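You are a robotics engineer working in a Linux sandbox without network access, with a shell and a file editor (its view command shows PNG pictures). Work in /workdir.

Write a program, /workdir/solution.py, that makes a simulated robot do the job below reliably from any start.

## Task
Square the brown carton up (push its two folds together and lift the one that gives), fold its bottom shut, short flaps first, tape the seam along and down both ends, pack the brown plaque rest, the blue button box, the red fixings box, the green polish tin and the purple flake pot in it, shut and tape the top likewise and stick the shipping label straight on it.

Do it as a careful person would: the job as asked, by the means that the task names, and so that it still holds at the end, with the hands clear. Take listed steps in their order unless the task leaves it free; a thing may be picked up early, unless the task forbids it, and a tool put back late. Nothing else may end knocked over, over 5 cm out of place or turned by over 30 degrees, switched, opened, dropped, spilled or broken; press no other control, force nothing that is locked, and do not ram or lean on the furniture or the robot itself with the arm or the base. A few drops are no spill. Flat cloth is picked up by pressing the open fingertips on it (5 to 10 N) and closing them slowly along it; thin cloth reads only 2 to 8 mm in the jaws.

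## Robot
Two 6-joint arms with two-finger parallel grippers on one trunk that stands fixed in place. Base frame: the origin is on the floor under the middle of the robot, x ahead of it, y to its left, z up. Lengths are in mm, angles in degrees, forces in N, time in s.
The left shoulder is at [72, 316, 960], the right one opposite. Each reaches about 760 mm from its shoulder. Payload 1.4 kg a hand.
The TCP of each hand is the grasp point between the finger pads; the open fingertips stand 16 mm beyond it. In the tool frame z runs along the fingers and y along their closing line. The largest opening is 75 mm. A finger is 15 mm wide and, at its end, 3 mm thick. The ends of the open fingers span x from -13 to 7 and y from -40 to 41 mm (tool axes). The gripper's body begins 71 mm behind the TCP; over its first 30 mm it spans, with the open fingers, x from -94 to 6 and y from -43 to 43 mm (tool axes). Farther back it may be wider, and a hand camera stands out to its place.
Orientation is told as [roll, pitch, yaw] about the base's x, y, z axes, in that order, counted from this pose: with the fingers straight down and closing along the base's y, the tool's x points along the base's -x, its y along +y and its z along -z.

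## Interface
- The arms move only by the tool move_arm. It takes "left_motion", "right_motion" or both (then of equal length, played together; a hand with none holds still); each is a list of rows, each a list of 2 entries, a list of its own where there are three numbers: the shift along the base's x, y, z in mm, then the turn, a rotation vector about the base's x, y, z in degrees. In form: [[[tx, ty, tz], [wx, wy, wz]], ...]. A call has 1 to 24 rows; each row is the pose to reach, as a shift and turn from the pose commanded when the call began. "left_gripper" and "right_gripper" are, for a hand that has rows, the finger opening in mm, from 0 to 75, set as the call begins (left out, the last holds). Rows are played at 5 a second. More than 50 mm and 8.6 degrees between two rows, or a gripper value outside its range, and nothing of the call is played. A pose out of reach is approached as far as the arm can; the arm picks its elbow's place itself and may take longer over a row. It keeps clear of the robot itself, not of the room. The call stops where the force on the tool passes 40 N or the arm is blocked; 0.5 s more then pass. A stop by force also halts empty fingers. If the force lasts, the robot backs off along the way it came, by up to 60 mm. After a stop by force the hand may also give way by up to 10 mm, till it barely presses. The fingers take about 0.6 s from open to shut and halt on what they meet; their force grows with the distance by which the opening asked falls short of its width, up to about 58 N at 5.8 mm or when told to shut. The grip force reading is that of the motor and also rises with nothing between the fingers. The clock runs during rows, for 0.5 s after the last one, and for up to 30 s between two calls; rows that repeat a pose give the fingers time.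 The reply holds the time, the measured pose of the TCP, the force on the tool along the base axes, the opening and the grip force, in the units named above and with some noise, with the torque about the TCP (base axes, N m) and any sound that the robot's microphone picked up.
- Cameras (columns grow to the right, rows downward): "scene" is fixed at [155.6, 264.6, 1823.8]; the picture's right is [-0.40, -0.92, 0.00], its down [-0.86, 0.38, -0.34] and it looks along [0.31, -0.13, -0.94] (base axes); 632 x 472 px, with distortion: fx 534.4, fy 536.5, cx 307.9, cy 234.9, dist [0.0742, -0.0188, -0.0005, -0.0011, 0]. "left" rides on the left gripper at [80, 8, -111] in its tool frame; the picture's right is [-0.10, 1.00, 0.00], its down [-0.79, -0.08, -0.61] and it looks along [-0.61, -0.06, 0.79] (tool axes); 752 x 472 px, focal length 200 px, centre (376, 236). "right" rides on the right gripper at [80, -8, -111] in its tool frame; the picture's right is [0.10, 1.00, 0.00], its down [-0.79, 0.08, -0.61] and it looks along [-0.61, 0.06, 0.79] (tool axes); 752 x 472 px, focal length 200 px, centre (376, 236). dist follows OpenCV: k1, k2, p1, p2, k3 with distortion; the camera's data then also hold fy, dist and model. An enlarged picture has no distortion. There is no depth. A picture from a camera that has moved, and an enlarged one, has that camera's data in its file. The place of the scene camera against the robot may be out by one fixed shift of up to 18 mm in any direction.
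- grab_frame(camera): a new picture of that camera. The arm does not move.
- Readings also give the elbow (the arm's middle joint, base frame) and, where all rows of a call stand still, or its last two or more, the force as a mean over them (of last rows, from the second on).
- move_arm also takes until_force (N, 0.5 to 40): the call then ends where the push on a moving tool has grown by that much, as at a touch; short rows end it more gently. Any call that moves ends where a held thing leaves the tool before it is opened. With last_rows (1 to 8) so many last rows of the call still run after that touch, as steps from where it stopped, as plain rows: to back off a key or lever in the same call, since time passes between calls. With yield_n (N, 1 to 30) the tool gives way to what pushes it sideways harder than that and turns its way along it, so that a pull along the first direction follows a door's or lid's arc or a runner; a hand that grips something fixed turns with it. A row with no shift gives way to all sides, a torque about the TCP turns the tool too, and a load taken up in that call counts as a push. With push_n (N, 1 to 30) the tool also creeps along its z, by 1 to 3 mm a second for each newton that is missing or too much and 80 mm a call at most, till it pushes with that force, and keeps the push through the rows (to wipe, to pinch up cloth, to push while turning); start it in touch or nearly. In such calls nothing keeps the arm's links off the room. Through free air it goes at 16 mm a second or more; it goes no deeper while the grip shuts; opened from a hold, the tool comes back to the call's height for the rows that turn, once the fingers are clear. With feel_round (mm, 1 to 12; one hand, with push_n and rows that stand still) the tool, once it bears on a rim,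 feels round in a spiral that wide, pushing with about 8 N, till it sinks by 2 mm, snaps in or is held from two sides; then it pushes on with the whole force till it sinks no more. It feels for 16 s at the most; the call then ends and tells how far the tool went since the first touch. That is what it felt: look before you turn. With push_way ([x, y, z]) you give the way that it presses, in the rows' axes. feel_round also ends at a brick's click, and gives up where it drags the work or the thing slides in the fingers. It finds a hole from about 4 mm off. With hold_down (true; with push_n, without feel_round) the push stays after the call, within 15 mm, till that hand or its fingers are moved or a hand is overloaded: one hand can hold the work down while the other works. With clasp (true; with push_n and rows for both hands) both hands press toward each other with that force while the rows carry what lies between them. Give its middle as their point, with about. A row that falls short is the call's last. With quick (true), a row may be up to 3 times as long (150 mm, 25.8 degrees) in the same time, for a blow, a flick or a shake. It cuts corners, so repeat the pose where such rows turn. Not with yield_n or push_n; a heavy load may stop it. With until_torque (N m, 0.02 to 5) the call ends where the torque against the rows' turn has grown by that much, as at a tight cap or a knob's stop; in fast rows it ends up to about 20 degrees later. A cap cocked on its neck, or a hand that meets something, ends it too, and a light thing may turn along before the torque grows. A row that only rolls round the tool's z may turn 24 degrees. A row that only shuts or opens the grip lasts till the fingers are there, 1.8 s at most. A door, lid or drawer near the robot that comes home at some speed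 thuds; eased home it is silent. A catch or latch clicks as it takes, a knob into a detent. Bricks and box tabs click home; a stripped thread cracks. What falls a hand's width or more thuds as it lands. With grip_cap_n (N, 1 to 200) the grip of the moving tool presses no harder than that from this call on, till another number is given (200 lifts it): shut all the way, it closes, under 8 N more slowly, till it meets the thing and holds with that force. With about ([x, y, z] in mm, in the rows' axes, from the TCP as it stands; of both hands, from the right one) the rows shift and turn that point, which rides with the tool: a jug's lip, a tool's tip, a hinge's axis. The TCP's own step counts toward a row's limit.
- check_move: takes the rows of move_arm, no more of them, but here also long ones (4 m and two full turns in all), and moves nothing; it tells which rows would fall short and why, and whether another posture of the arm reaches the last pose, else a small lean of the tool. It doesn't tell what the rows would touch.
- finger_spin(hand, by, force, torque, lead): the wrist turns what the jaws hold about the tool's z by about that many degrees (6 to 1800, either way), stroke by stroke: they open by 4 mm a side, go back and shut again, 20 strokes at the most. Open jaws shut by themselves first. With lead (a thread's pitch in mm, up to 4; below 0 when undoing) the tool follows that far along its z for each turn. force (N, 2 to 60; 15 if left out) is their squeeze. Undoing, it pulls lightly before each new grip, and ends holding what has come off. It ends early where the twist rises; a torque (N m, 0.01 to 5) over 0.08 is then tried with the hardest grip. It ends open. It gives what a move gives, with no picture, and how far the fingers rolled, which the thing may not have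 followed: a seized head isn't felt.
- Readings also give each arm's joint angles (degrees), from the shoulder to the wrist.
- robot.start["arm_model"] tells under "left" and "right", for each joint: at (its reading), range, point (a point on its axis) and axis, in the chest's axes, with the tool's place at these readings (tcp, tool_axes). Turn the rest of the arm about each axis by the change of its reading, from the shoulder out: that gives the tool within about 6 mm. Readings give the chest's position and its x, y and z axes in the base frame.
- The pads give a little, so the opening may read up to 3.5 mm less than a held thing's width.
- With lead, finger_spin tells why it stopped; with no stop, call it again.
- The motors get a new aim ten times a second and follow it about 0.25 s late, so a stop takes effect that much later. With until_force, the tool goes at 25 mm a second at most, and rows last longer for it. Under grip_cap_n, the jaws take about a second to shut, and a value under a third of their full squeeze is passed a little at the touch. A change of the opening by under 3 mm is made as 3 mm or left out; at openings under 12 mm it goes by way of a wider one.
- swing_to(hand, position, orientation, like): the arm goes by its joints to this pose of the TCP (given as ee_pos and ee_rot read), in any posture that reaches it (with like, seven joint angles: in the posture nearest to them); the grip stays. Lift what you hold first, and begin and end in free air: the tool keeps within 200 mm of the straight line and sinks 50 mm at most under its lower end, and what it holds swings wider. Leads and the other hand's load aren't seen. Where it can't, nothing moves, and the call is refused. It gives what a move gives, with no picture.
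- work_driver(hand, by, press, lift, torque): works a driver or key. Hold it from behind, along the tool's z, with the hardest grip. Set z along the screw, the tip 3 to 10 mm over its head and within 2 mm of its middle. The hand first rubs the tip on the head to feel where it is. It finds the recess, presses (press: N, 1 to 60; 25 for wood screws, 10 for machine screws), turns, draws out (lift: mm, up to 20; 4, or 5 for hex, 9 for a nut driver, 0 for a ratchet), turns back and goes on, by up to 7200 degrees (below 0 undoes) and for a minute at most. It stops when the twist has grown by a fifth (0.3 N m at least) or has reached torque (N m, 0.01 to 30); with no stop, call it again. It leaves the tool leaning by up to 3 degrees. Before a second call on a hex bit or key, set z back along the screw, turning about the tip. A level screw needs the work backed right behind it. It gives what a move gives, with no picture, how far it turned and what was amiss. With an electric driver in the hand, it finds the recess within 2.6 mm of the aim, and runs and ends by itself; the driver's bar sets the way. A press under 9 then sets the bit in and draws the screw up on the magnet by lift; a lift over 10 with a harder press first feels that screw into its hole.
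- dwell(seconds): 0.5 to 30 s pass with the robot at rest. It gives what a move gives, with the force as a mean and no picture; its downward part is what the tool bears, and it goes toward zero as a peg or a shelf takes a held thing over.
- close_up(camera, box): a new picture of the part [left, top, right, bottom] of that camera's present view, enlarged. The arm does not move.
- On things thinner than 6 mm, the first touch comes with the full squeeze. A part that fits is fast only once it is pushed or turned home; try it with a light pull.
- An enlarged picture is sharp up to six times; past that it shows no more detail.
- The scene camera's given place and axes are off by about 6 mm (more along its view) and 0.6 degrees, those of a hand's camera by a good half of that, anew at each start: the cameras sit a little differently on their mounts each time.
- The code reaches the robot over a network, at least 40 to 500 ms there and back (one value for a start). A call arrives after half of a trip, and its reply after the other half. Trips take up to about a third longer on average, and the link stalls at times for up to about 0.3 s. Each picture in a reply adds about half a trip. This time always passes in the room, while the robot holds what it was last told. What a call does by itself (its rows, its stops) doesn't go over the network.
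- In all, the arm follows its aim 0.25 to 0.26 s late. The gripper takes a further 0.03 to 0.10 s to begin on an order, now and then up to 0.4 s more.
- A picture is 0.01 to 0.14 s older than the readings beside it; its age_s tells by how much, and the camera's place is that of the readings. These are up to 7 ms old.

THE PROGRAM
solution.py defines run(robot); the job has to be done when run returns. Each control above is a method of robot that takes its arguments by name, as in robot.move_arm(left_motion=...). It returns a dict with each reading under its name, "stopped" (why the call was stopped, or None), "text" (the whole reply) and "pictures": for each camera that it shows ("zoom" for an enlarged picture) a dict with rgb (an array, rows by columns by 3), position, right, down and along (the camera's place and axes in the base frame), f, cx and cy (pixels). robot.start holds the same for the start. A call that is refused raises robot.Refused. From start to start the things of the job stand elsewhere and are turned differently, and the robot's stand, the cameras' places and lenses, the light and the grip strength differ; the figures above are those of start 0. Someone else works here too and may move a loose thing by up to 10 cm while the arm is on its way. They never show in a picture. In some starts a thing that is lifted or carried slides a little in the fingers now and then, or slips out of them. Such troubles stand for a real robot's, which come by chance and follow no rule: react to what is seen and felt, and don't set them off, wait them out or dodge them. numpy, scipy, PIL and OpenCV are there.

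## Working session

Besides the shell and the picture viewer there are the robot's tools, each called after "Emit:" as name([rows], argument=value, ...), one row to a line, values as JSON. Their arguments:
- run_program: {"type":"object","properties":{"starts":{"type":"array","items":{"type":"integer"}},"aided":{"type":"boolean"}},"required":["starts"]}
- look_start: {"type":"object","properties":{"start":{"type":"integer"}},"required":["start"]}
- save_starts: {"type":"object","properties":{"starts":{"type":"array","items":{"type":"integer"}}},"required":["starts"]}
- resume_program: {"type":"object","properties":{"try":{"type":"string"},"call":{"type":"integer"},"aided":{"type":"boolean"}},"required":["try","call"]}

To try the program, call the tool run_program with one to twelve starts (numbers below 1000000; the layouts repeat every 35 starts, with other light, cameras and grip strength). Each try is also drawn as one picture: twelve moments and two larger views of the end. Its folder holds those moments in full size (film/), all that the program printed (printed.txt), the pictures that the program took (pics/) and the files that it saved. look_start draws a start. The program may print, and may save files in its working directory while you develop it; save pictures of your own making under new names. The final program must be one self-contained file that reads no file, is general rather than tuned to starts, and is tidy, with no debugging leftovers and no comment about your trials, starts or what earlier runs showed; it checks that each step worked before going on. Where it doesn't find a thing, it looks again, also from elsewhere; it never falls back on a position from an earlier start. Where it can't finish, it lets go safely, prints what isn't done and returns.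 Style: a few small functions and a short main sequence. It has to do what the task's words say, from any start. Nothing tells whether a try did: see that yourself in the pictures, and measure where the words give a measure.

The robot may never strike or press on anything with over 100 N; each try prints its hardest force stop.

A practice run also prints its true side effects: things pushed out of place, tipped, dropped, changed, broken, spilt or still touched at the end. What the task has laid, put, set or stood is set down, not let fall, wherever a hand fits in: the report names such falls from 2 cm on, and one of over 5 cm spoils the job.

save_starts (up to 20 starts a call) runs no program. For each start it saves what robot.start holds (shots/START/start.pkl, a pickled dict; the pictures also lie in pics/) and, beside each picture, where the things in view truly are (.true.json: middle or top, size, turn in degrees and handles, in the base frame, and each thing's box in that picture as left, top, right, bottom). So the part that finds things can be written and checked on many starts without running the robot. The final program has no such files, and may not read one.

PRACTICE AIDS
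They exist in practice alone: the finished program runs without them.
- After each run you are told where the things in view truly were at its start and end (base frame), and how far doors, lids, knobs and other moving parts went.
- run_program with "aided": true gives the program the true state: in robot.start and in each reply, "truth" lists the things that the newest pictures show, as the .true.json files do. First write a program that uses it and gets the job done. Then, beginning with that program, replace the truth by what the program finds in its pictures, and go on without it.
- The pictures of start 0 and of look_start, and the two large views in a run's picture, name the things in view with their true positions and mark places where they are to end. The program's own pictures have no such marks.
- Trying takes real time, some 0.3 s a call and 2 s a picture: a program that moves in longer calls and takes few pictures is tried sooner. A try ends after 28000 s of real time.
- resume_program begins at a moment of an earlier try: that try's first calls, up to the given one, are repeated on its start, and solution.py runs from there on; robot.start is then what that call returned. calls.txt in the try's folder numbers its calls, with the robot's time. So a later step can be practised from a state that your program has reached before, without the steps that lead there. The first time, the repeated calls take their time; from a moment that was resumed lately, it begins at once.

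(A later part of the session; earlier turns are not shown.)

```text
truly, at the start (base frame, mm): brown carton middle [427.0, 25.0, 742.0], turned -90.0 degrees; brown plaque rest middle [504.0, 271.0, 767.0], turned 131.0 degrees; brown carton inside top [382.0, 25.0, 828.0], turned -90.0 degrees; blue button box middle [715.0, 393.0, 769.0], turned 131.0 degrees; red fixings box middle [595.0, 402.0, 770.0], turned 131.0 degrees; green polish tin middle [587.0, 290.0, 766.0], turned 131.0 degrees; purple flake pot middle [661.0, 321.0, 774.0], turned 131.0 degrees; shipping label middle [407.0, -517.0, 830.0], turned -90.0 degrees; label feeder middle [433.0, -517.0, 792.0], turned -90.0 degrees; red tape gun middle [451.0, -359.0, 784.0], turned 0.0 degrees; packing board middle [452.0, -445.0, 747.0], turned -90.0 degrees; brown carton right bottom flap middle [337.0, -180.0, 745.0], turned to -0.0 degrees (shut 90.0, open 0.0); brown carton back bottom flap middle [333.0, -145.0, 752.0], turned to 0.0 degrees (shut 90.0, open 0.0); brown carton back wall middle [427.0, -145.0, 752.0], turned to 178.0 degrees (shut 90.0, open 0.0); brown carton back top flap middle [521.0, -145.0, 752.0], turned to 0.0 degrees (shut 90.0, open 0.0)
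truly, at the end (base frame, mm): brown carton middle [465.0, -140.0, 792.0], turned -171.0 degrees; brown plaque rest middle [492.0, -87.0, 759.0], turned 8.0 degrees; brown carton inside top [452.0, -54.0, 748.0], turned -171.0 degrees; blue button box middle [510.0, -18.0, 761.0], turned 8.0 degrees; green polish tin middle [367.0, -46.0, 758.0], turned -38.0 degrees; purple flake pot middle [435.0, -34.0, 762.0], turned -40.0 degrees; shipping label middle [455.0, -93.0, 845.0], turned -81.0 degrees; red tape gun middle [448.0, -358.0, 784.0], turned -3.0 degrees; brown carton right top flap middle [374.0, -66.0, 839.0], turned to 90.0 degrees (shut 90.0, open 0.0); brown carton front top flap middle [459.0, -97.0, 843.0], turned to 90.2 degrees (shut 90.0, open 0.0); brown carton back top flap middle [445.0, -11.0, 843.0], turned to 90.2 degrees (shut 90.0, open 0.0); brown carton right wall middle [331.0, -73.0, 792.0], turned to 89.8 degrees (shut 90.0, open 0.0); label feeder middle [433.0, -517.0, 792.0], turned -90.0 degrees; brown carton back wall middle [438.0, 32.0, 792.0], turned to 90.2 degrees (shut 90.0, open 0.0); packing board middle [452.0, -445.0, 747.0], turned -90.0 degrees; brown carton left top flap middle [530.0, -42.0, 839.0], turned to 90.0 degrees (shut 90.0, open 0.0)
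truly, parts that move: brown carton right bottom flap turns from 90 (shut) to 0 (open) degrees: -0 at the start, -0 to 145 on the way, 89.7 at the end; brown carton back bottom flap turns from 90 (shut) to 0 (open) degrees: 0 at the start, 0 to 90.3 on the way, 90 at the end; brown carton back wall turns from 90 (shut) to 0 (open) degrees: 178 at the start, 45 to 178 on the way, 90.2 at the end; brown carton back top flap turns from 90 (shut) to 0 (open) degrees: 0 at the start, 0 to 90.3 on the way, 90.2 at the end; brown carton right top flap turns from 90 (shut) to 0 (open) degrees: -0 at the start, -76 to 135.2 on the way, 90 at the end; brown carton right wall turns from 90 (shut) to 0 (open) degrees: 2 at the start, 2 to 135 on the way, 89.8 at the end; brown carton left wall turns from 90 (shut) to 0 (open) degrees: 2 at the start, 2 to 117.5 on the way, 89.8 at the end; brown carton left bottom flap turns from 90 (shut) to 0 (open) degrees: 0 at the start, 0 to 144.6 on the way, 89.7 at the end

start 49: the program ran to its end; ended at 992 s after 435 calls; force stops 0; side effects: none; picture: runs/079_start49/film.png
truly, at the start (base frame, mm): brown carton middle [377.0, -25.0, 742.0], turned -90.0 degrees; brown plaque rest middle [433.0, 152.0, 767.0], turned 171.0 degrees; brown carton inside top [332.0, -25.0, 828.0], turned -90.0 degrees; blue button box middle [513.0, 383.0, 769.0], turned 171.0 degrees; red fixings box middle [416.0, 311.0, 770.0], turned 171.0 degrees; green polish tin middle [484.0, 220.0, 766.0], turned 171.0 degrees; purple flake pot middle [520.0, 293.0, 774.0], turned 172.0 degrees; shipping label middle [353.0, -535.0, 830.0], turned -94.0 degrees; label feeder middle [379.0, -537.0, 792.0], turned -94.0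 degrees; red tape gun middle [406.0, -381.0, 784.0], turned -4.0 degrees; packing board middle [403.0, -466.0, 747.0], turned -94.0 degrees; brown carton right bottom flap middle [287.0, -230.0, 745.0], turned to -0.0 degrees (shut 90.0, open 0.0); brown carton right wall middle [377.0, -230.0, 745.0], turned to 2.0 degrees (shut 90.0, open 0.0); brown carton back bottom flap middle [283.0, -195.0, 752.0], turned to 0.0 degrees (shut 90.0, open 0.0); brown carton back wall middle [377.0, -195.0, 752.0], turned to 178.0 degrees (shut 90.0, open 0.0); order board middle [462.0, 279.0, 747.0], turned 171.0 degrees
truly, at the end (base frame, mm): brown carton middle [482.0, -128.0, 792.0], turned -171.0 degrees; brown plaque rest middle [509.0, -75.0, 759.0], turned 7.0 degrees; brown carton inside top [470.0, -42.0, 748.0], turned -171.0 degrees; green polish tin middle [389.0, -30.0, 758.0], turned 10.0 degrees; purple flake pot middle [443.0, -22.0, 765.0], turned 6.0 degrees; shipping label middle [472.0, -84.0, 845.0], turned -82.0 degrees; red tape gun middle [406.0, -380.0, 784.0], turned -7.0 degrees; brown carton back top flap middle [462.0, 1.0, 843.0], turned to 90.2 degrees (shut 90.0, open 0.0); label feeder middle [379.0, -537.0, 792.0], turned -94.0 degrees; brown carton right top flap middle [391.0, -54.0, 839.0], turned to 90.0 degrees (shut 90.0, open 0.0); brown carton back wall middle [456.0, 44.0, 792.0], turned to 90.3 degrees (shut 90.0, open 0.0); packing board middle [403.0, -466.0, 747.0], turned -94.0 degrees; brown carton left top flap middle [547.0, -31.0, 839.0], turned to 90.0 degrees (shut 90.0, open 0.0); brown carton front top flap middle [476.0, -85.0, 843.0], turned to 90.3 degrees (shut 90.0, open 0.0); brown carton right wall middle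 [349.0, -60.0, 792.0], turned to 89.7 degrees (shut 90.0, open 0.0); order board middle [470.0, 302.0, 747.0], turned 174.0 degrees
truly, parts that move: brown carton right bottom flap turns from 90 (shut) to 0 (open) degrees: -0 at the start, -0 to 144 on the way, 89.7 at the end; brown carton right wall turns from 90 (shut) to 0 (open) degrees: 2 at the start, 2 to 135 on the way, 89.7 at the end; brown carton back bottom flap turns from 90 (shut) to 0 (open) degrees: 0 at the start, -1.4 to 90.3 on the way, 90 at the end; brown carton back wall turns from 90 (shut) to 0 (open) degrees: 178 at the start, 45 to 178 on the way, 90.3 at the end; brown carton back top flap turns from 90 (shut) to 0 (open) degrees: 0 at the start, -0.9 to 90.3 on the way, 90.2 at the end; brown carton left wall turns from 90 (shut) to 0 (open) degrees: 2 at the start, 2 to 135 on the way, 89.7 at the end; brown carton front top flap turns from 90 (shut) to 0 (open) degrees: 0 at the start, -4.2 to 90.3 on the way, 90.3 at the end; brown carton left top flap turns from 90 (shut) to 0 (open) degrees: 0 at the start, -72.5 to 137.2 on the way, 90 at the end

start 51: the program ran to its end; ended at 957 s after 389 calls; force stops 2, the hardest at 40 N; side effects: pk label is still touched; picture: runs/079_start51/film.png
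truly, at the start (base frame, mm): brown carton middle [420.0, 75.0, 742.0], turned -94.0 degrees; brown plaque rest middle [467.0, 515.0, 767.0], turned 34.0 degrees; brown carton inside top [375.0, 78.0, 828.0], turned -94.0 degrees; blue button box middle [564.0, 291.0, 769.0], turned 34.0 degrees; red fixings box middle [587.0, 409.0, 770.0], turned 34.0 degrees; green polish tin middle [476.0, 431.0, 766.0], turned 34.0 degrees; purple flake pot middle [498.0, 353.0, 774.0], turned 34.0 degrees; shipping label middle [344.0, -437.0, 830.0], turned -91.0 degrees; brown carton back bottom flap middle [313.0, -87.0, 752.0], turned to 0.0 degrees (shut 90.0, open 0.0); brown carton right bottom flap middle [314.0, -123.0, 745.0], turned to -0.0 degrees (shut 90.0, open 0.0); brown carton front bottom flap middle [326.0, 82.0, 742.0], turned to 0.0 degrees (shut 90.0, open 0.0); brown carton back wall middle [407.0, -95.0, 752.0], turned to 178.0 degrees (shut 90.0, open 0.0); brown carton left bottom flap middle [333.0, 117.0, 749.0], turned to 0.0 degrees (shut 90.0, open 0.0); brown carton right wall middle [404.0, -130.0, 745.0], turned to 2.0 degrees (shut 90.0, open 0.0); brown carton left wall middle [423.0, 110.0, 749.0], turned to 2.0 degrees (shut 90.0, open 0.0); brown carton back top flap middle [500.0, -102.0, 752.0], turned to 0.0 degrees (shut 90.0, open 0.0)
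truly, at the end (base frame, mm): brown carton middle [457.0, -141.0, 792.0], turned -169.0 degrees; brown carton inside top [440.0, -56.0, 748.0], turned -169.0 degrees; blue button box middle [492.0, -20.0, 761.0], turned -170.0 degrees; shipping label middle [347.0, -253.0, 1081.0], turned 50.0 degrees; red tape gun middle [390.0, -281.0, 784.0], turned -3.0 degrees; brown carton right top flap middle [363.0, -71.0, 839.0], turned to 90.0 degrees (shut 90.0, open 0.0); brown carton front top flap middle [449.0, -99.0, 843.0], turned to 90.2 degrees (shut 90.0, open 0.0); label feeder middle [370.0, -437.0, 792.0], turned -91.0 degrees; brown carton right wall middle [320.0, -79.0, 792.0], turned to 89.8 degrees (shut 90.0, open 0.0); packing board middle [390.0, -365.0, 747.0], turned -91.0 degrees; brown carton back top flap middle [432.0, -13.0, 843.0], turned to 90.3 degrees (shut 90.0, open 0.0); brown carton back wall middle [423.0, 29.0, 792.0], turned to 90.2 degrees (shut 90.0, open 0.0); brown carton left top flap middle [517.0, -41.0, 839.0], turned to 90.0 degrees (shut 90.0, open 0.0); order board middle [531.0, 402.0, 747.0], turned 34.0 degrees; brown carton front bottom flap middle [449.0, -99.0, 742.0], turned to 90.0 degrees (shut 90.0, open 0.0)
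truly, parts that move: brown carton back bottom flap turns from 90 (shut) to 0 (open) degrees: 0 at the start, 0 to 90.3 on the way, 90 at the end; brown carton right bottom flap turns from 90 (shut) to 0 (open) degrees: -0 at the start, -0 to 142.9 on the way, 89.7 at the end; brown carton front bottom flap turns from 90 (shut) to 0 (open) degrees: 0 at the start, 0 to 90.3 on the way, 90 at the end; brown carton back wall turns from 90 (shut) to 0 (open) degrees: 178 at the start, 45 to 178 on the way, 90.2 at the end; brown carton left bottom flap turns from 90 (shut) to 0 (open) degrees: 0 at the start, 0 to 144.7 on the way, 89.7 at the end; brown carton right wall turns from 90 (shut) to 0 (open) degrees: 2 at the start, 2 to 135 on the way, 89.8 at the end; brown carton left wall turns from 90 (shut) to 0 (open) degrees: 2 at the start, 2 to 119.4 on the way, 89.8 at the end; brown carton back top flap turns from 90 (shut) to 0 (open) degrees: 0 at the start, -0.7 to 90.3 on the way, 90.3 at the end

start 52: the program ran to its end; ended at 842 s after 387 calls; force stops 0; side effects: none; picture: runs/079_start52/film.png
truly, at the start (base frame, mm): brown plaque rest middle [453.0, 349.0, 767.0], turned 97.0 degrees; brown carton inside top [489.0, 95.0, 828.0], turned -94.0 degrees; blue button box middle [697.0, 335.0, 769.0], turned 97.0 degrees; red fixings box middle [601.0, 408.0, 770.0], turned 97.0 degrees; green polish tin middle [532.0, 319.0, 766.0], turned 97.0 degrees; purple flake pot middle [612.0, 304.0, 774.0], turned 97.0 degrees; shipping label middle [449.0, -467.0, 830.0], turned -93.0 degrees; brown carton back bottom flap middle [429.0, -71.0, 752.0], turned to 0.0 degrees (shut 90.0, open 0.0); brown carton right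 bottom flap middle [430.0, -107.0, 745.0], turned to -0.0 degrees (shut 90.0, open 0.0); brown carton left bottom flap middle [446.0, 133.0, 749.0], turned to 0.0 degrees (shut 90.0, open 0.0); brown carton front bottom flap middle [440.0, 98.0, 742.0], turned to 0.0 degrees (shut 90.0, open 0.0); brown carton back wall middle [522.0, -77.0, 752.0], turned to 178.0 degrees (shut 90.0, open 0.0); brown carton right wall middle [520.0, -113.0, 745.0], turned to 2.0 degrees (shut 90.0, open 0.0); brown carton left wall middle [536.0, 127.0, 749.0], turned to 2.0 degrees (shut 90.0, open 0.0); order board middle [583.0, 356.0, 747.0], turned 97.0 degrees; brown carton back top flap middle [616.0, -83.0, 752.0], turned to 0.0 degrees (shut 90.0, open 0.0)
truly, at the end (base frame, mm): brown carton middle [472.0, -123.0, 792.0], turned -167.0 degrees; brown carton inside top [452.0, -39.0, 748.0], turned -167.0 degrees; blue button box middle [504.0, -2.0, 761.0], turned -168.0 degrees; purple flake pot middle [424.0, -24.0, 765.0], turned -8.0 degrees; shipping label middle [460.0, -74.0, 845.0], turned -76.0 degrees; brown carton right top flap middle [375.0, -57.0, 839.0], turned to 90.0 degrees (shut 90.0, open 0.0); brown carton front top flap middle [462.0, -81.0, 843.0], turned to 90.2 degrees (shut 90.0, open 0.0); brown carton right wall middle [333.0, -67.0, 792.0], turned to 89.8 degrees (shut 90.0, open 0.0); red tape gun middle [502.0, -312.0, 784.0], turned -5.0 degrees; brown carton back top flap middle [441.0, 4.0, 843.0], turned to 90.2 degrees (shut 90.0, open 0.0); label feeder middle [475.0, -468.0, 792.0], turned -93.0 degrees; brown carton back wall middle [432.0, 46.0, 792.0], turned to 90.2 degrees (shut 90.0, open 0.0); packing board middle [498.0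, -397.0, 747.0], turned -93.0 degrees; brown carton left top flap middle [528.0, -21.0, 839.0], turned to 90.0 degrees (shut 90.0, open 0.0); brown carton front bottom flap middle [462.0, -81.0, 742.0], turned to 90.0 degrees (shut 90.0, open 0.0)
truly, parts that move: brown carton back bottom flap turns from 90 (shut) to 0 (open) degrees: 0 at the start, 0 to 90.3 on the way, 90 at the end; brown carton right bottom flap turns from 90 (shut) to 0 (open) degrees: -0 at the start, -0 to 143.2 on the way, 89.7 at the end; brown carton left bottom flap turns from 90 (shut) to 0 (open) degrees: 0 at the start, 0 to 145.2 on the way, 89.7 at the end; brown carton front bottom flap turns from 90 (shut) to 0 (open) degrees: 0 at the start, 0 to 90.3 on the way, 90 at the end; brown carton back wall turns from 90 (shut) to 0 (open) degrees: 178 at the start, 45 to 178 on the way, 90.2 at the end; brown carton right wall turns from 90 (shut) to 0 (open) degrees: 2 at the start, 2 to 135 on the way, 89.8 at the end; brown carton left wall turns from 90 (shut) to 0 (open) degrees: 2 at the start, 2 to 117.7 on the way, 89.8 at the end; brown carton back top flap turns from 90 (shut) to 0 (open) degrees: 0 at the start, -0.6 to 90.3 on the way, 90.2 at the end

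start 53: the program ran to its end; ended at 833 s after 406 calls; force stops 0; side effects: none; picture: runs/079_start53/film.png
truly, at the start (base frame, mm): brown carton middle [441.0, 124.0, 742.0], turned -103.0 degrees; brown plaque rest middle [525.0, 314.0, 767.0], turned -174.0 degrees; brown carton inside top [398.0, 134.0, 828.0], turned -103.0 degrees; blue button box middle [544.0, 557.0, 769.0], turned -174.0 degrees; red fixings box middle [468.0, 463.0, 770.0], turned -174.0 degrees; green polish tin middle [557.0, 393.0, 766.0], turned -174.0 degrees; purple flake pot middle [573.0, 472.0, 774.0], turned -174.0 degrees; shipping label middle [402.0, -403.0, 830.0], turned -93.0 degrees; label feeder middle [428.0, -405.0, 792.0], turned -93.0 degrees; packing board middle [450.0, -334.0, 747.0], turned -93.0 degrees; red tape gun middle [453.0, -248.0, 784.0], turned -3.0 degrees; brown carton right wall middle [396.0, -76.0, 745.0], turned to 2.0 degrees (shut 90.0, open 0.0); brown carton right bottom flap middle [308.0, -56.0, 745.0], turned to -0.0 degrees (shut 90.0, open 0.0); brown carton back wall middle [404.0, -42.0, 752.0], turned to 178.0 degrees (shut 90.0, open 0.0); brown carton back bottom flap middle [312.0, -21.0, 752.0], turned to 0.0 degrees (shut 90.0, open 0.0); order board middle [521.0, 444.0, 747.0], turned -174.0 degrees
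truly, at the end (base frame, mm): brown carton middle [475.0, -127.0, 792.0], turned -168.0 degrees; brown plaque rest middle [491.0, -77.0, 759.0], turned 14.0 degrees; brown carton inside top [456.0, -42.0, 748.0], turned -168.0 degrees; shipping label middle [467.0, -82.0, 845.0], turned -79.0 degrees; brown carton right top flap middle [379.0, -59.0, 839.0], turned to 90.0 degrees (shut 90.0, open 0.0); brown carton front top flap middle [465.0, -85.0, 843.0], turned to 90.2 degrees (shut 90.0, open 0.0); red tape gun middle [448.0, -250.0, 784.0], turned -5.0 degrees; brown carton right wall middle [337.0, -68.0, 792.0], turned to 89.9 degrees (shut 90.0, open 0.0); label feeder middle [428.0, -404.0, 792.0], turned -93.0 degrees; brown carton back top flap middle [447.0, 0.0, 843.0], turned to 90.2 degrees (shut 90.0, open 0.0); packing board middle [451.0, -334.0, 747.0], turned -93.0 degrees; brown carton left top flap middle [533.0, -25.0, 839.0], turned to 90.0 degrees (shut 90.0, open 0.0); brown carton front bottom flap middle [465.0, -85.0, 742.0], turned to 90.0 degrees (shut 90.0, open 0.0); brown carton back wall middle [437.0, 43.0, 792.0], turned to 90.1 degrees (shut 90.0, open 0.0); order board middle [521.0, 444.0, 747.0], turned -174.0 degrees
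truly, parts that move: brown carton right wall turns from 90 (shut) to 0 (open) degrees: 2 at the start, 2 to 135 on the way, 89.9 at the end; brown carton right bottom flap turns from 90 (shut) to 0 (open) degrees: -0 at the start, -0 to 142 on the way, 89.7 at the end; brown carton back wall turns from 90 (shut) to 0 (open) degrees: 178 at the start, 45 to 178 on the way, 90.1 at the end; brown carton back bottom flap turns from 90 (shut) to 0 (open) degrees: 0 at the start, 0 to 90.3 on the way, 90 at the end; brown carton left wall turns from 90 (shut) to 0 (open) degrees: 2 at the start, 2 to 120.2 on the way, 89.9 at the end; brown carton left bottom flap turns from 90 (shut) to 0 (open) degrees: 0 at the start, 0 to 145.1 on the way, 89.7 at the end; brown carton left top flap turns from 90 (shut) to 0 (open) degrees: 0 at the start, -75.5 to 137.2 on the way, 90 at the end; brown carton front bottom flap turns from 90 (shut) to 0 (open) degrees: 0 at the start, 0 to 90.3 on the way, 90 at the end

start 54: the program ran to its end; ended at 873 s after 396 calls; force stops 0; side effects: none; picture: runs/079_start54/film.png
truly, at the start (base frame, mm): brown carton middle [344.0, 11.0, 742.0], turned -81.0 degrees; brown plaque rest middle [364.0, 461.0, 767.0], turned 33.0 degrees; brown carton inside top [300.0, 4.0, 828.0], turned -81.0 degrees; blue button box middle [458.0, 236.0, 769.0], turned 33.0 degrees; red fixings box middle [482.0, 354.0, 770.0], turned 33.0 degrees; green polish tin middle [372.0, 377.0, 766.0], turned 33.0 degrees; purple flake pot middle [393.0, 299.0, 774.0], turned 33.0 degrees; shipping label middle [355.0, -525.0, 830.0], turned -88.0 degrees; brown carton front bottom flap middle [252.0, -3.0, 742.0], turned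 to 0.0 degrees (shut 90.0, open 0.0); brown carton left bottom flap middle [250.0, 32.0, 749.0], turned to 0.0 degrees (shut 90.0, open 0.0); brown carton left wall middle [339.0, 46.0, 749.0], turned to 2.0 degrees (shut 90.0, open 0.0); brown carton back bottom flap middle [277.0, -171.0, 752.0], turned to 0.0 degrees (shut 90.0, open 0.0); brown carton back wall middle [370.0, -157.0, 752.0], turned to 178.0 degrees (shut 90.0, open 0.0); brown carton right bottom flap middle [287.0, -205.0, 745.0], turned to -0.0 degrees (shut 90.0, open 0.0); brown carton right wall middle [376.0, -192.0, 745.0], turned to 2.0 degrees (shut 90.0, open 0.0); brown carton left top flap middle [428.0, 60.0, 749.0], turned to 0.0 degrees (shut 90.0, open 0.0)
truly, at the end (base frame, mm): brown carton middle [491.0, -113.0, 792.0], turned -164.0 degrees; brown carton inside top [467.0, -29.0, 748.0], turned -164.0 degrees; blue button box middle [520.0, 16.0, 761.0], turned -164.0 degrees; shipping label middle [473.0, -70.0, 845.0], turned -75.0 degrees; red tape gun middle [397.0, -369.0, 784.0], turned -2.0 degrees; brown carton back top flap middle [454.0, 13.0, 843.0], turned to 90.2 degrees (shut 90.0, open 0.0); label feeder middle [381.0, -524.0, 792.0], turned -88.0 degrees; packing board middle [398.0, -452.0, 747.0], turned -88.0 degrees; brown carton back wall middle [442.0, 54.0, 792.0], turned to 90.2 degrees (shut 90.0, open 0.0); brown carton right top flap middle [391.0, -51.0, 839.0], turned to 90.0 degrees (shut 90.0, open 0.0); brown carton front top flap middle [479.0, -71.0, 843.0], turned to 90.3 degrees (shut 90.0, open 0.0); order board middle [427.0, 347.0, 747.0], turned 33.0 degrees; brown carton left top flap middle [542.0, -7.0, 839.0], turned to 90.0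 degrees (shut 90.0, open 0.0); brown carton right wall middle [350.0, -63.0, 792.0], turned to 89.8 degrees (shut 90.0, open 0.0)
truly, parts that move: brown carton front bottom flap turns from 90 (shut) to 0 (open) degrees: 0 at the start, 0 to 90.3 on the way, 90 at the end; brown carton left bottom flap turns from 90 (shut) to 0 (open) degrees: 0 at the start, 0 to 143.9 on the way, 89.7 at the end; brown carton left wall turns from 90 (shut) to 0 (open) degrees: 2 at the start, 2 to 117.6 on the way, 89.8 at the end; brown carton back bottom flap turns from 90 (shut) to 0 (open) degrees: 0 at the start, 0 to 90.3 on the way, 90 at the end; brown carton back wall turns from 90 (shut) to 0 (open) degrees: 178 at the start, 45 to 178 on the way, 90.2 at the end; brown carton right bottom flap turns from 90 (shut) to 0 (open) degrees: -0 at the start, -0 to 145.1 on the way, 89.7 at the end; brown carton right wall turns from 90 (shut) to 0 (open) degrees: 2 at the start, 2 to 135 on the way, 89.8 at the end; brown carton left top flap turns from 90 (shut) to 0 (open) degrees: 0 at the start, -73 to 137.2 on the way, 90 at the end
```

```bash
cd /workdir; ./S; ./L 'EXC|Giving|Backing|labelled|leant|thud'
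```

```text
## 079_start35
== 423 t885 real 1279 end
## 079_start36
== 379 t786 real 1198 end
## 079_start38
== 379 t887 real 1283 end
## 079_start40
== 380 t853 real 1260 end
## 079_start42
== 406 t881 real 1286 end
## 079_start46
== 399 t826 real 1193 end
## 079_start47
  NOTE 215 ['stopped in row 5 (left hand): the held thing left the tool']
== 404 t860 real 1241 end
## 079_start49
== 435 t991 real 1351 end
## 079_start51
  NOTE 61 ['stopped in row 6 (left hand):  40 N']
  NOTE 384 ['stopped in row 1 (right hand):  40 N']
Giving up: stopped in row 1 (right hand):  40 N. Not done: label it.
EXC failed ['label:1388', 'take_label:1361', 'grip:358', 'move:343', 'play:323', 'check:328']
== 389 t957 real 1338 end
## 079_start52
== 387 t841 real 1215 end
## 079_start53
== 406 t833 real 1248 end
## 079_start54
== 396 t872 real 1263 end
21:48:04
## 079_start35
The carton is packed, taped and labelled.
## 079_start36
The carton is packed, taped and labelled.
## 079_start38
The carton is packed, taped and labelled.
## 079_start40
The carton is packed, taped and labelled.
## 079_start42
The carton is packed, taped and labelled.
## 079_start46
The carton is packed, taped and labelled.
## 079_start47
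Backing off: stopped in row 5 (left hand): the held thing left the tool; the commanded pose is now the measured one
The carton is packed, taped and labelled.
## 079_start49
The carton is packed, taped and labelled.
## 079_start51
Backing off: stopped in row 6 (left hand): the force on the tool passed its limit at 40 N (the readings are from after the stop); the commanded pose is now the measured one
Giving up: stopped in row 1 (right hand): the force on the tool passed its limit at 40 N (the readings are from after the stop); the commanded pose is now the measured one. Not done: label it.
EXC failed ['g:1477', 'label:1388', 'take_label:1361', 'grip:358', 'move:343', 'play:323', 'check:328']
## 079_start52
The carton is packed, taped and labelled.
## 079_start53
The carton is packed, taped and labelled.
## 079_start54
The carton is packed, taped and labelled.
21:48:04
```

```bash
cd /workdir; cat dev/src/5_pack*.py; cat dev/src/9_main*.py
```

```text
# ---------------------------------------------------------------- packing

PAD, GRIP_HEIGHT = 8 * Z, 15
SPREAD = {angle: standing(UPRIGHT, (angle, 0)) for angle in (-35, -40)}
# Each thing's place in the carton, with the tilt and lean at which the hand fits in there.
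BERTHS = dict(zip(ITEMS, [(40, 30, 0, 12), (-24, 55, -7, 0), (38, -76, 38, 8), (-24, -80, 40, 0), (-24, -24, 12, 0)]))


def spread_flaps(rig, bench):
    """Bends the short flaps outward to let a hand in."""
    def flap(hand, angle, up=0):
        point = (0, SIDE[hand] * (LENGTH / 2 - 4 + 55 * sin(angle)), UPRIGHT + DEPTH + 55 * cos(angle) + up)
        return bench.carton.aim(point, finger(hand, 10))

    for _ in range(3):
        with rig.backing_off():
            rig.both(flap, [(-45, 80), (-45,)], grip=0)
            rig.both(flap, [(0,), (30,), (60,), (90,)], step=20, rest=10)
            rig.both(flap, [(30, 10), (30, 90)])
        if see_carton(rig, bench, {0: standing(UPRIGHT), **SPREAD}) < 0:
            return
    raise Failed("the short flaps do not stay spread")


def from_shoulder(place):
    """The place's distance and direction from the left arm's foot."""
    return np.hypot(place.x - 60, place.y - 300), np.degrees(np.arctan2(place.y - 300, place.x - 60))


def lies_in(place, area, length, width):
    x, y, _ = (place.at() - area.at()) @ area.axes
    return abs(x) < length / 2 and abs(y) < width / 2


def floor_under(bench, item, place):
    return BOARD * lies_in(place, bench.order, 200 + item.width, 320 + item.width)


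def grasp_for(rig, bench, item, place):
    """A grasp within reach and clear of the carton, tilted as nearly as may be as for packing: tilt and aim."""
    yaws = place.yaw + vec(0, 180) if item.outline is rectangle else from_shoulder(place)[1] + vec(0, -30, 30, -60, -90)
    bulges = vec((-95, 45, -60), (-95, -45, -60), (100, 20, -130), (100, -10, -130)) - PAD
    height = floor_under(bench, item, place) + GRIP_HEIGHT
    for tilt in sorted(range(-6, 52, 3), key=lambda tilt: abs(tilt - BERTHS[item][2])):
        for lean in (0, 7, -7):
            for yaw in yaws:
                aim = Aim(place.at(z=height + abs(lean) / 3), pointing(yaw, tilt, lean), at=PAD)
                if rig.room("left", aim) > 1 and (aim.point + bulges @ aim.axes.T)[:, 1].min() > bench.carton.y + 185:
                    return tilt, aim


def draw_nearer(rig, item, place):
    """Hooks a fingertip over the far edge of the thing, near one end, and rakes it toward the arm."""
    def hook(back, up, force=ZERO):
        lean = np.interp(distance + beyond - back, (600, 700, 745), (28, 48, 66))
        return hitch.aim((beyond - back, 0, BOARD + item.height + up), pointing(90, 0, -lean), force)

    hitch = min((place.moved(end * .25 * item.length) for end in (1, -1)), key=from_shoulder)
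    distance, direction = from_shoulder(hitch)
    hitch, way = hitch._replace(yaw=direction), np.interp(distance, (520, 700), (60, 130))
    beyond = 11 + next(x for x in range(item.length) if not lies_in(hitch.moved(x), place, item.length, item.width))
    rig.move([hook(30, 120), hook(0, 20)], grip=0)
    rig.move([hook(0, -4, -Z), hook(10, -4, vec(-2, 0, -2)), hook(way, -6, vec(-2, 0, -2)), hook(way, 10)], step=8)
    rig.move([hook(way, 100)])
    return Place(*(place.at() - way * hitch.axes[:, 0])[:2], place.yaw)


def above_item(place):
    distance, direction = from_shoulder(place)
    return Aim(place.at(z=30), pointing(direction, np.interp(distance, (300, 720), (0, 50))), at=vec(20, 0, 200))


def take_item(rig, bench, item):
    """Grips the thing and gives the hand's tilt."""
    def shape_at(place):
        return item.shape(floor_under(bench, item, place))

    for attempt in range(8):
        place = bench.items[item] = home_in(rig, "left", min(item.width + 24, 75), item.name, shape_at, above_item,
                                            bench.items[item], twist=item.twist, clutter=corners_of(SPREAD, bench.carton))
        grasp = grasp_for(rig, bench, item, place)
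        if not grasp:
            bench.items[item] = draw_nearer(rig, item, place)
            continue
        tilt, aim = grasp
        rig.move([aim.shifted(190 * Z), aim.shifted(65 * Z)], rest=1)
        if attempt < 3 and not still_there(rig, "left", shape_at(place), place):
            rig.move([aim.shifted(190 * Z)])
            continue
        rig.move([aim], step=9, rest=1)
        if rig.take("left", Load(aim, item.width), 15):
            return tilt
        rig.grip("left", 75)
        rig.move(rig.shifted("left", 190 * Z))
    raise Failed(f"the {item.name} cannot be gripped")


def put_item(rig, carton, item, taken_at):
    """Lowers the thing to its berth. Taken at another tilt, it lands on one end and swivels flat in the fingers."""
    def inside(up, slant=0, share=1):
        shift = item.length / 2 * vec(0, np.sign(slant) * (cos(slant) - 1), sin(abs(slant)))
        return carton.aim(vec(share * x, y, 2 * CARD + GRIP_HEIGHT + up) + shift, pointing(-90, tilt, lean), at=PAD)

    x, y, tilt, lean = BERTHS[item]
    rig.move(rig.shifted("left", 30 * Z, 210 * Z))
    rig.swing(left=inside(215, taken_at - tilt, .5))
    rig.move([inside(110, 0, .5), inside(25, taken_at - tilt)], step=30)
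    rig.move([inside(0, share * (taken_at - tilt)) for share in (1, .5, 0)], step=8, rest=1)
    rig.grip("left", item.width + 9)
    rig.move([inside(45), inside(110, 0, .5), inside(225, 0, .5)], step=30)


def pack_item(rig, bench, item):
    tilt = 0
    for _ in range(5):
        with rig.backing_off():
            if not rig.holds("left"):
                tilt = take_item(rig, bench, item)
            try:
                put_item(rig, bench.carton, item, tilt)
            finally:
                bench.items[item] = Place(*rig.where("left")[:2], bench.items[item].yaw)
        see_carton(rig, bench, SPREAD)
        if not rig.holds("left") and lies_in(bench.items[item], bench.carton, WIDTH, LENGTH):
            return
    raise Failed(f"the {item.name} cannot be packed")


def pack(rig, bench):
    bring(rig, bench, UPRIGHT, standing(UPRIGHT), bench.packing)
    spread_flaps(rig, bench)
    for item in sorted(ITEMS, key=lambda item: from_shoulder(bench.items[item])):
        pack_item(rig, bench, item)


# ---------------------------------------------------------------- the label

TOP = UPRIGHT + DEPTH + 4


def take_label(rig, bench):
    def at_end(place, x=-70, z=110):
        return place.aim((x, 0, LABEL_HEIGHT + z), pointing(-90, 0, 57))

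    shape, place = label_shape(LABEL_HEIGHT), bench.label
    rig.swing(right=at_end(place))
    for height in (4, 0, 8):
        place = home_in(rig, "right", 36, "label", lambda _: shape, at_end, place)
        rig.move(right=[at_end(place, -90, 50), at_end(place, -78, height)], rest=1)
        rig.move(right=[at_end(place, -42, height)], step=10, rest=1)
        rig.grip("right", 0)
        rig.move(right=[at_end(place, x, z) for x, z in ((-41, 15), (-38, 35), (-30, 60), (-40, 100), (-60, 140))], step=6, rest=1)
        if glimpse(rig, {"on the feeder": shape}, place, ["right"], 115, 15)[1].score < .85:
            return
    raise Failed("the label cannot be taken off its feeder")


def stick_label(rig, goal):
    """Lays the hanging label down from its far end, holds it while the fingers leave, and dabs it on."""
    def hang(x, z):
        return goal.aim((x, 0, TOP + z), pointing(-90, 0, 65))

    def dab(x, z=2, force=6, y=0):
        return goal.aim((x, y, TOP + z), finger("left", 50), -force * Z)

    rig.move([dab(40, 60, 0, 110)], rig.shifted("right", 30 * Z) + [hang(-35, 150), hang(-35, 90)], rest=1)
    rig.move(right=[hang(-33, 65), hang(-33, 45), hang(-37, 25), hang(-41, 10)], step=6)
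    rig.move([dab(20, 30, 0), dab(20)], step=15, rest=2)
    rig.move(right=[hang(-41, 14)], grip=12, rest=3)
    rig.move(right=[hang(-75, 20)], step=6)
    rig.move(right=[hang(-120, 60)])
    for last, x in ((20, -5), (-5, -28), (-28, -48), (-48, 45)):
        rig.move([dab(last, 22, 0), dab(x, 22, 0), dab(x)], step=15, rest=1)
    rig.move([dab(45, 25, 0), dab(40, 60, 0, 110)])


def label(rig, bench):
    take_label(rig, bench)
    bench.carton = locate(rig, "carton", {"taped": taped(UPRIGHT)}, bench.carton, ["scene", "left"])[1]
    goal = bench.carton.moved(38, 0, 90)
    with rig.backing_off():
        stick_label(rig, goal)
    stand_back(rig, bench.spot.y)
    if not locate(rig, "label", {"stuck on": label_shape(TOP)}, goal, reach=30)[1].near(goal, 25, 8):
        raise Failed("the label does not lie straight on the carton")


# ---------------------------------------------------------------- the job

STEPS = [("square the carton up", square_up), ("stand it bottom up", stand_bottom_up), ("shut and tape its bottom", shut_bottom),
         ("stand it upright", stand_upright), ("pack it", pack), ("shut and tape its top", shut_top), ("label it", label)]


def let_go(rig):
    with suppress(Failed):
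        rig.draw_back()
    for hand in SIDE:
        with suppress(Failed):
            rig.put_back(hand)
    with suppress(Failed):
        stand_back(rig)


def run(robot):
    rig, to_do = Rig(robot), list(STEPS)
    try:
        bench = Bench(rig)
        while to_do:
            to_do[0][1](rig, bench)
            del to_do[0]
        print("The carton is packed, taped and labelled.")
    except Failed as failure:
        print(f"Giving up: {failure}. Not done: {', '.join(name for name, _ in to_do)}.")
        let_go(rig)
```

```bash
cd /workdir; ls; ls runs 2>/dev/null | tail -3; ./G 079_start51 372 389 220
```

```text
G
L
R
S
T
dev
pics
runs
shots
solution.py
start0
view
079_start52
079_start53
079_start54
 . 372 t926 put_back:375 r [331 -289 45] e[-4 0 1] F[-1 0 1] w55
 . 373 t928 put_back:376 r [343 -289 212] e[8 0 -2] F[1 0 -1] w55
 . 374 t931 stand_back:577 l [332 280 371] e[2 -1 1] F[0 -1 -2] w0 r [332 -262 368] e[2 -2 -2] F[0 1 -3] w55
SEE 377 t931 carton 90 [434.8 -48.4 -78. ] off [1. -2.8 0.8] s1.23 cpu0
 TAPED 378 True
== 378 t931 real 1316 label
 . 379 t938 take_label:1356 r [278 -430 195] e[-3 1 -5] F[0 -2 0] w55
 . 380 t940 home_in:786 r [280 -432 198] e[-1 0 -2] F[1 1 0] w36
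SEE 381 t940 label at rest [352. -430.9 0.8] off [0.7 -0.7 0. ] s1.63 cpu1
 . 382 t943 take_label:1359 r [275 -429 95] e[1 3 1] F[-1 0 1] w36
 . 383 t945 take_label:1360 r [310 -428 94] e[0 4 0] F[-2 1 2] w36
 NOTE 384 ['stopped in row 1 (right hand): the force on the tool passed its limit at 40 N (the readings are from after the stop); the commanded pose is now the measured one']
 . 384 t947 take_label:1361 r [313 -428 102] e[3 3 8] F[-2 0 1] w0
Giving up: stopped in row 1 (right hand): the force on the tool passed its limit at 40 N (the readings are from after the stop); the commanded pose is now the measured one. Not done: label it.
EXC failed ['g:1477', 'label:1388', 'take_label:1361', 'grip:358', 'move:343', 'play:323', 'check:328']
== 384 t947 real 1325 failed
 . 385 t949 draw_back:405 r [268 -434 219] e[-2 -4 -6] F[0 0 -2] w0
 . 386 t950 draw_back:405 l [312 309 408] e[2 2 0] F[0 0 0] w0
 . 387 t955 stand_back:577 l [329 269 370] e[-1 -1 0] F[0 1 1] w0 r [329 -269 368] e[-1 1 -2] F[-2 0 -3] w0
== 389 t957 real 1338 end
```

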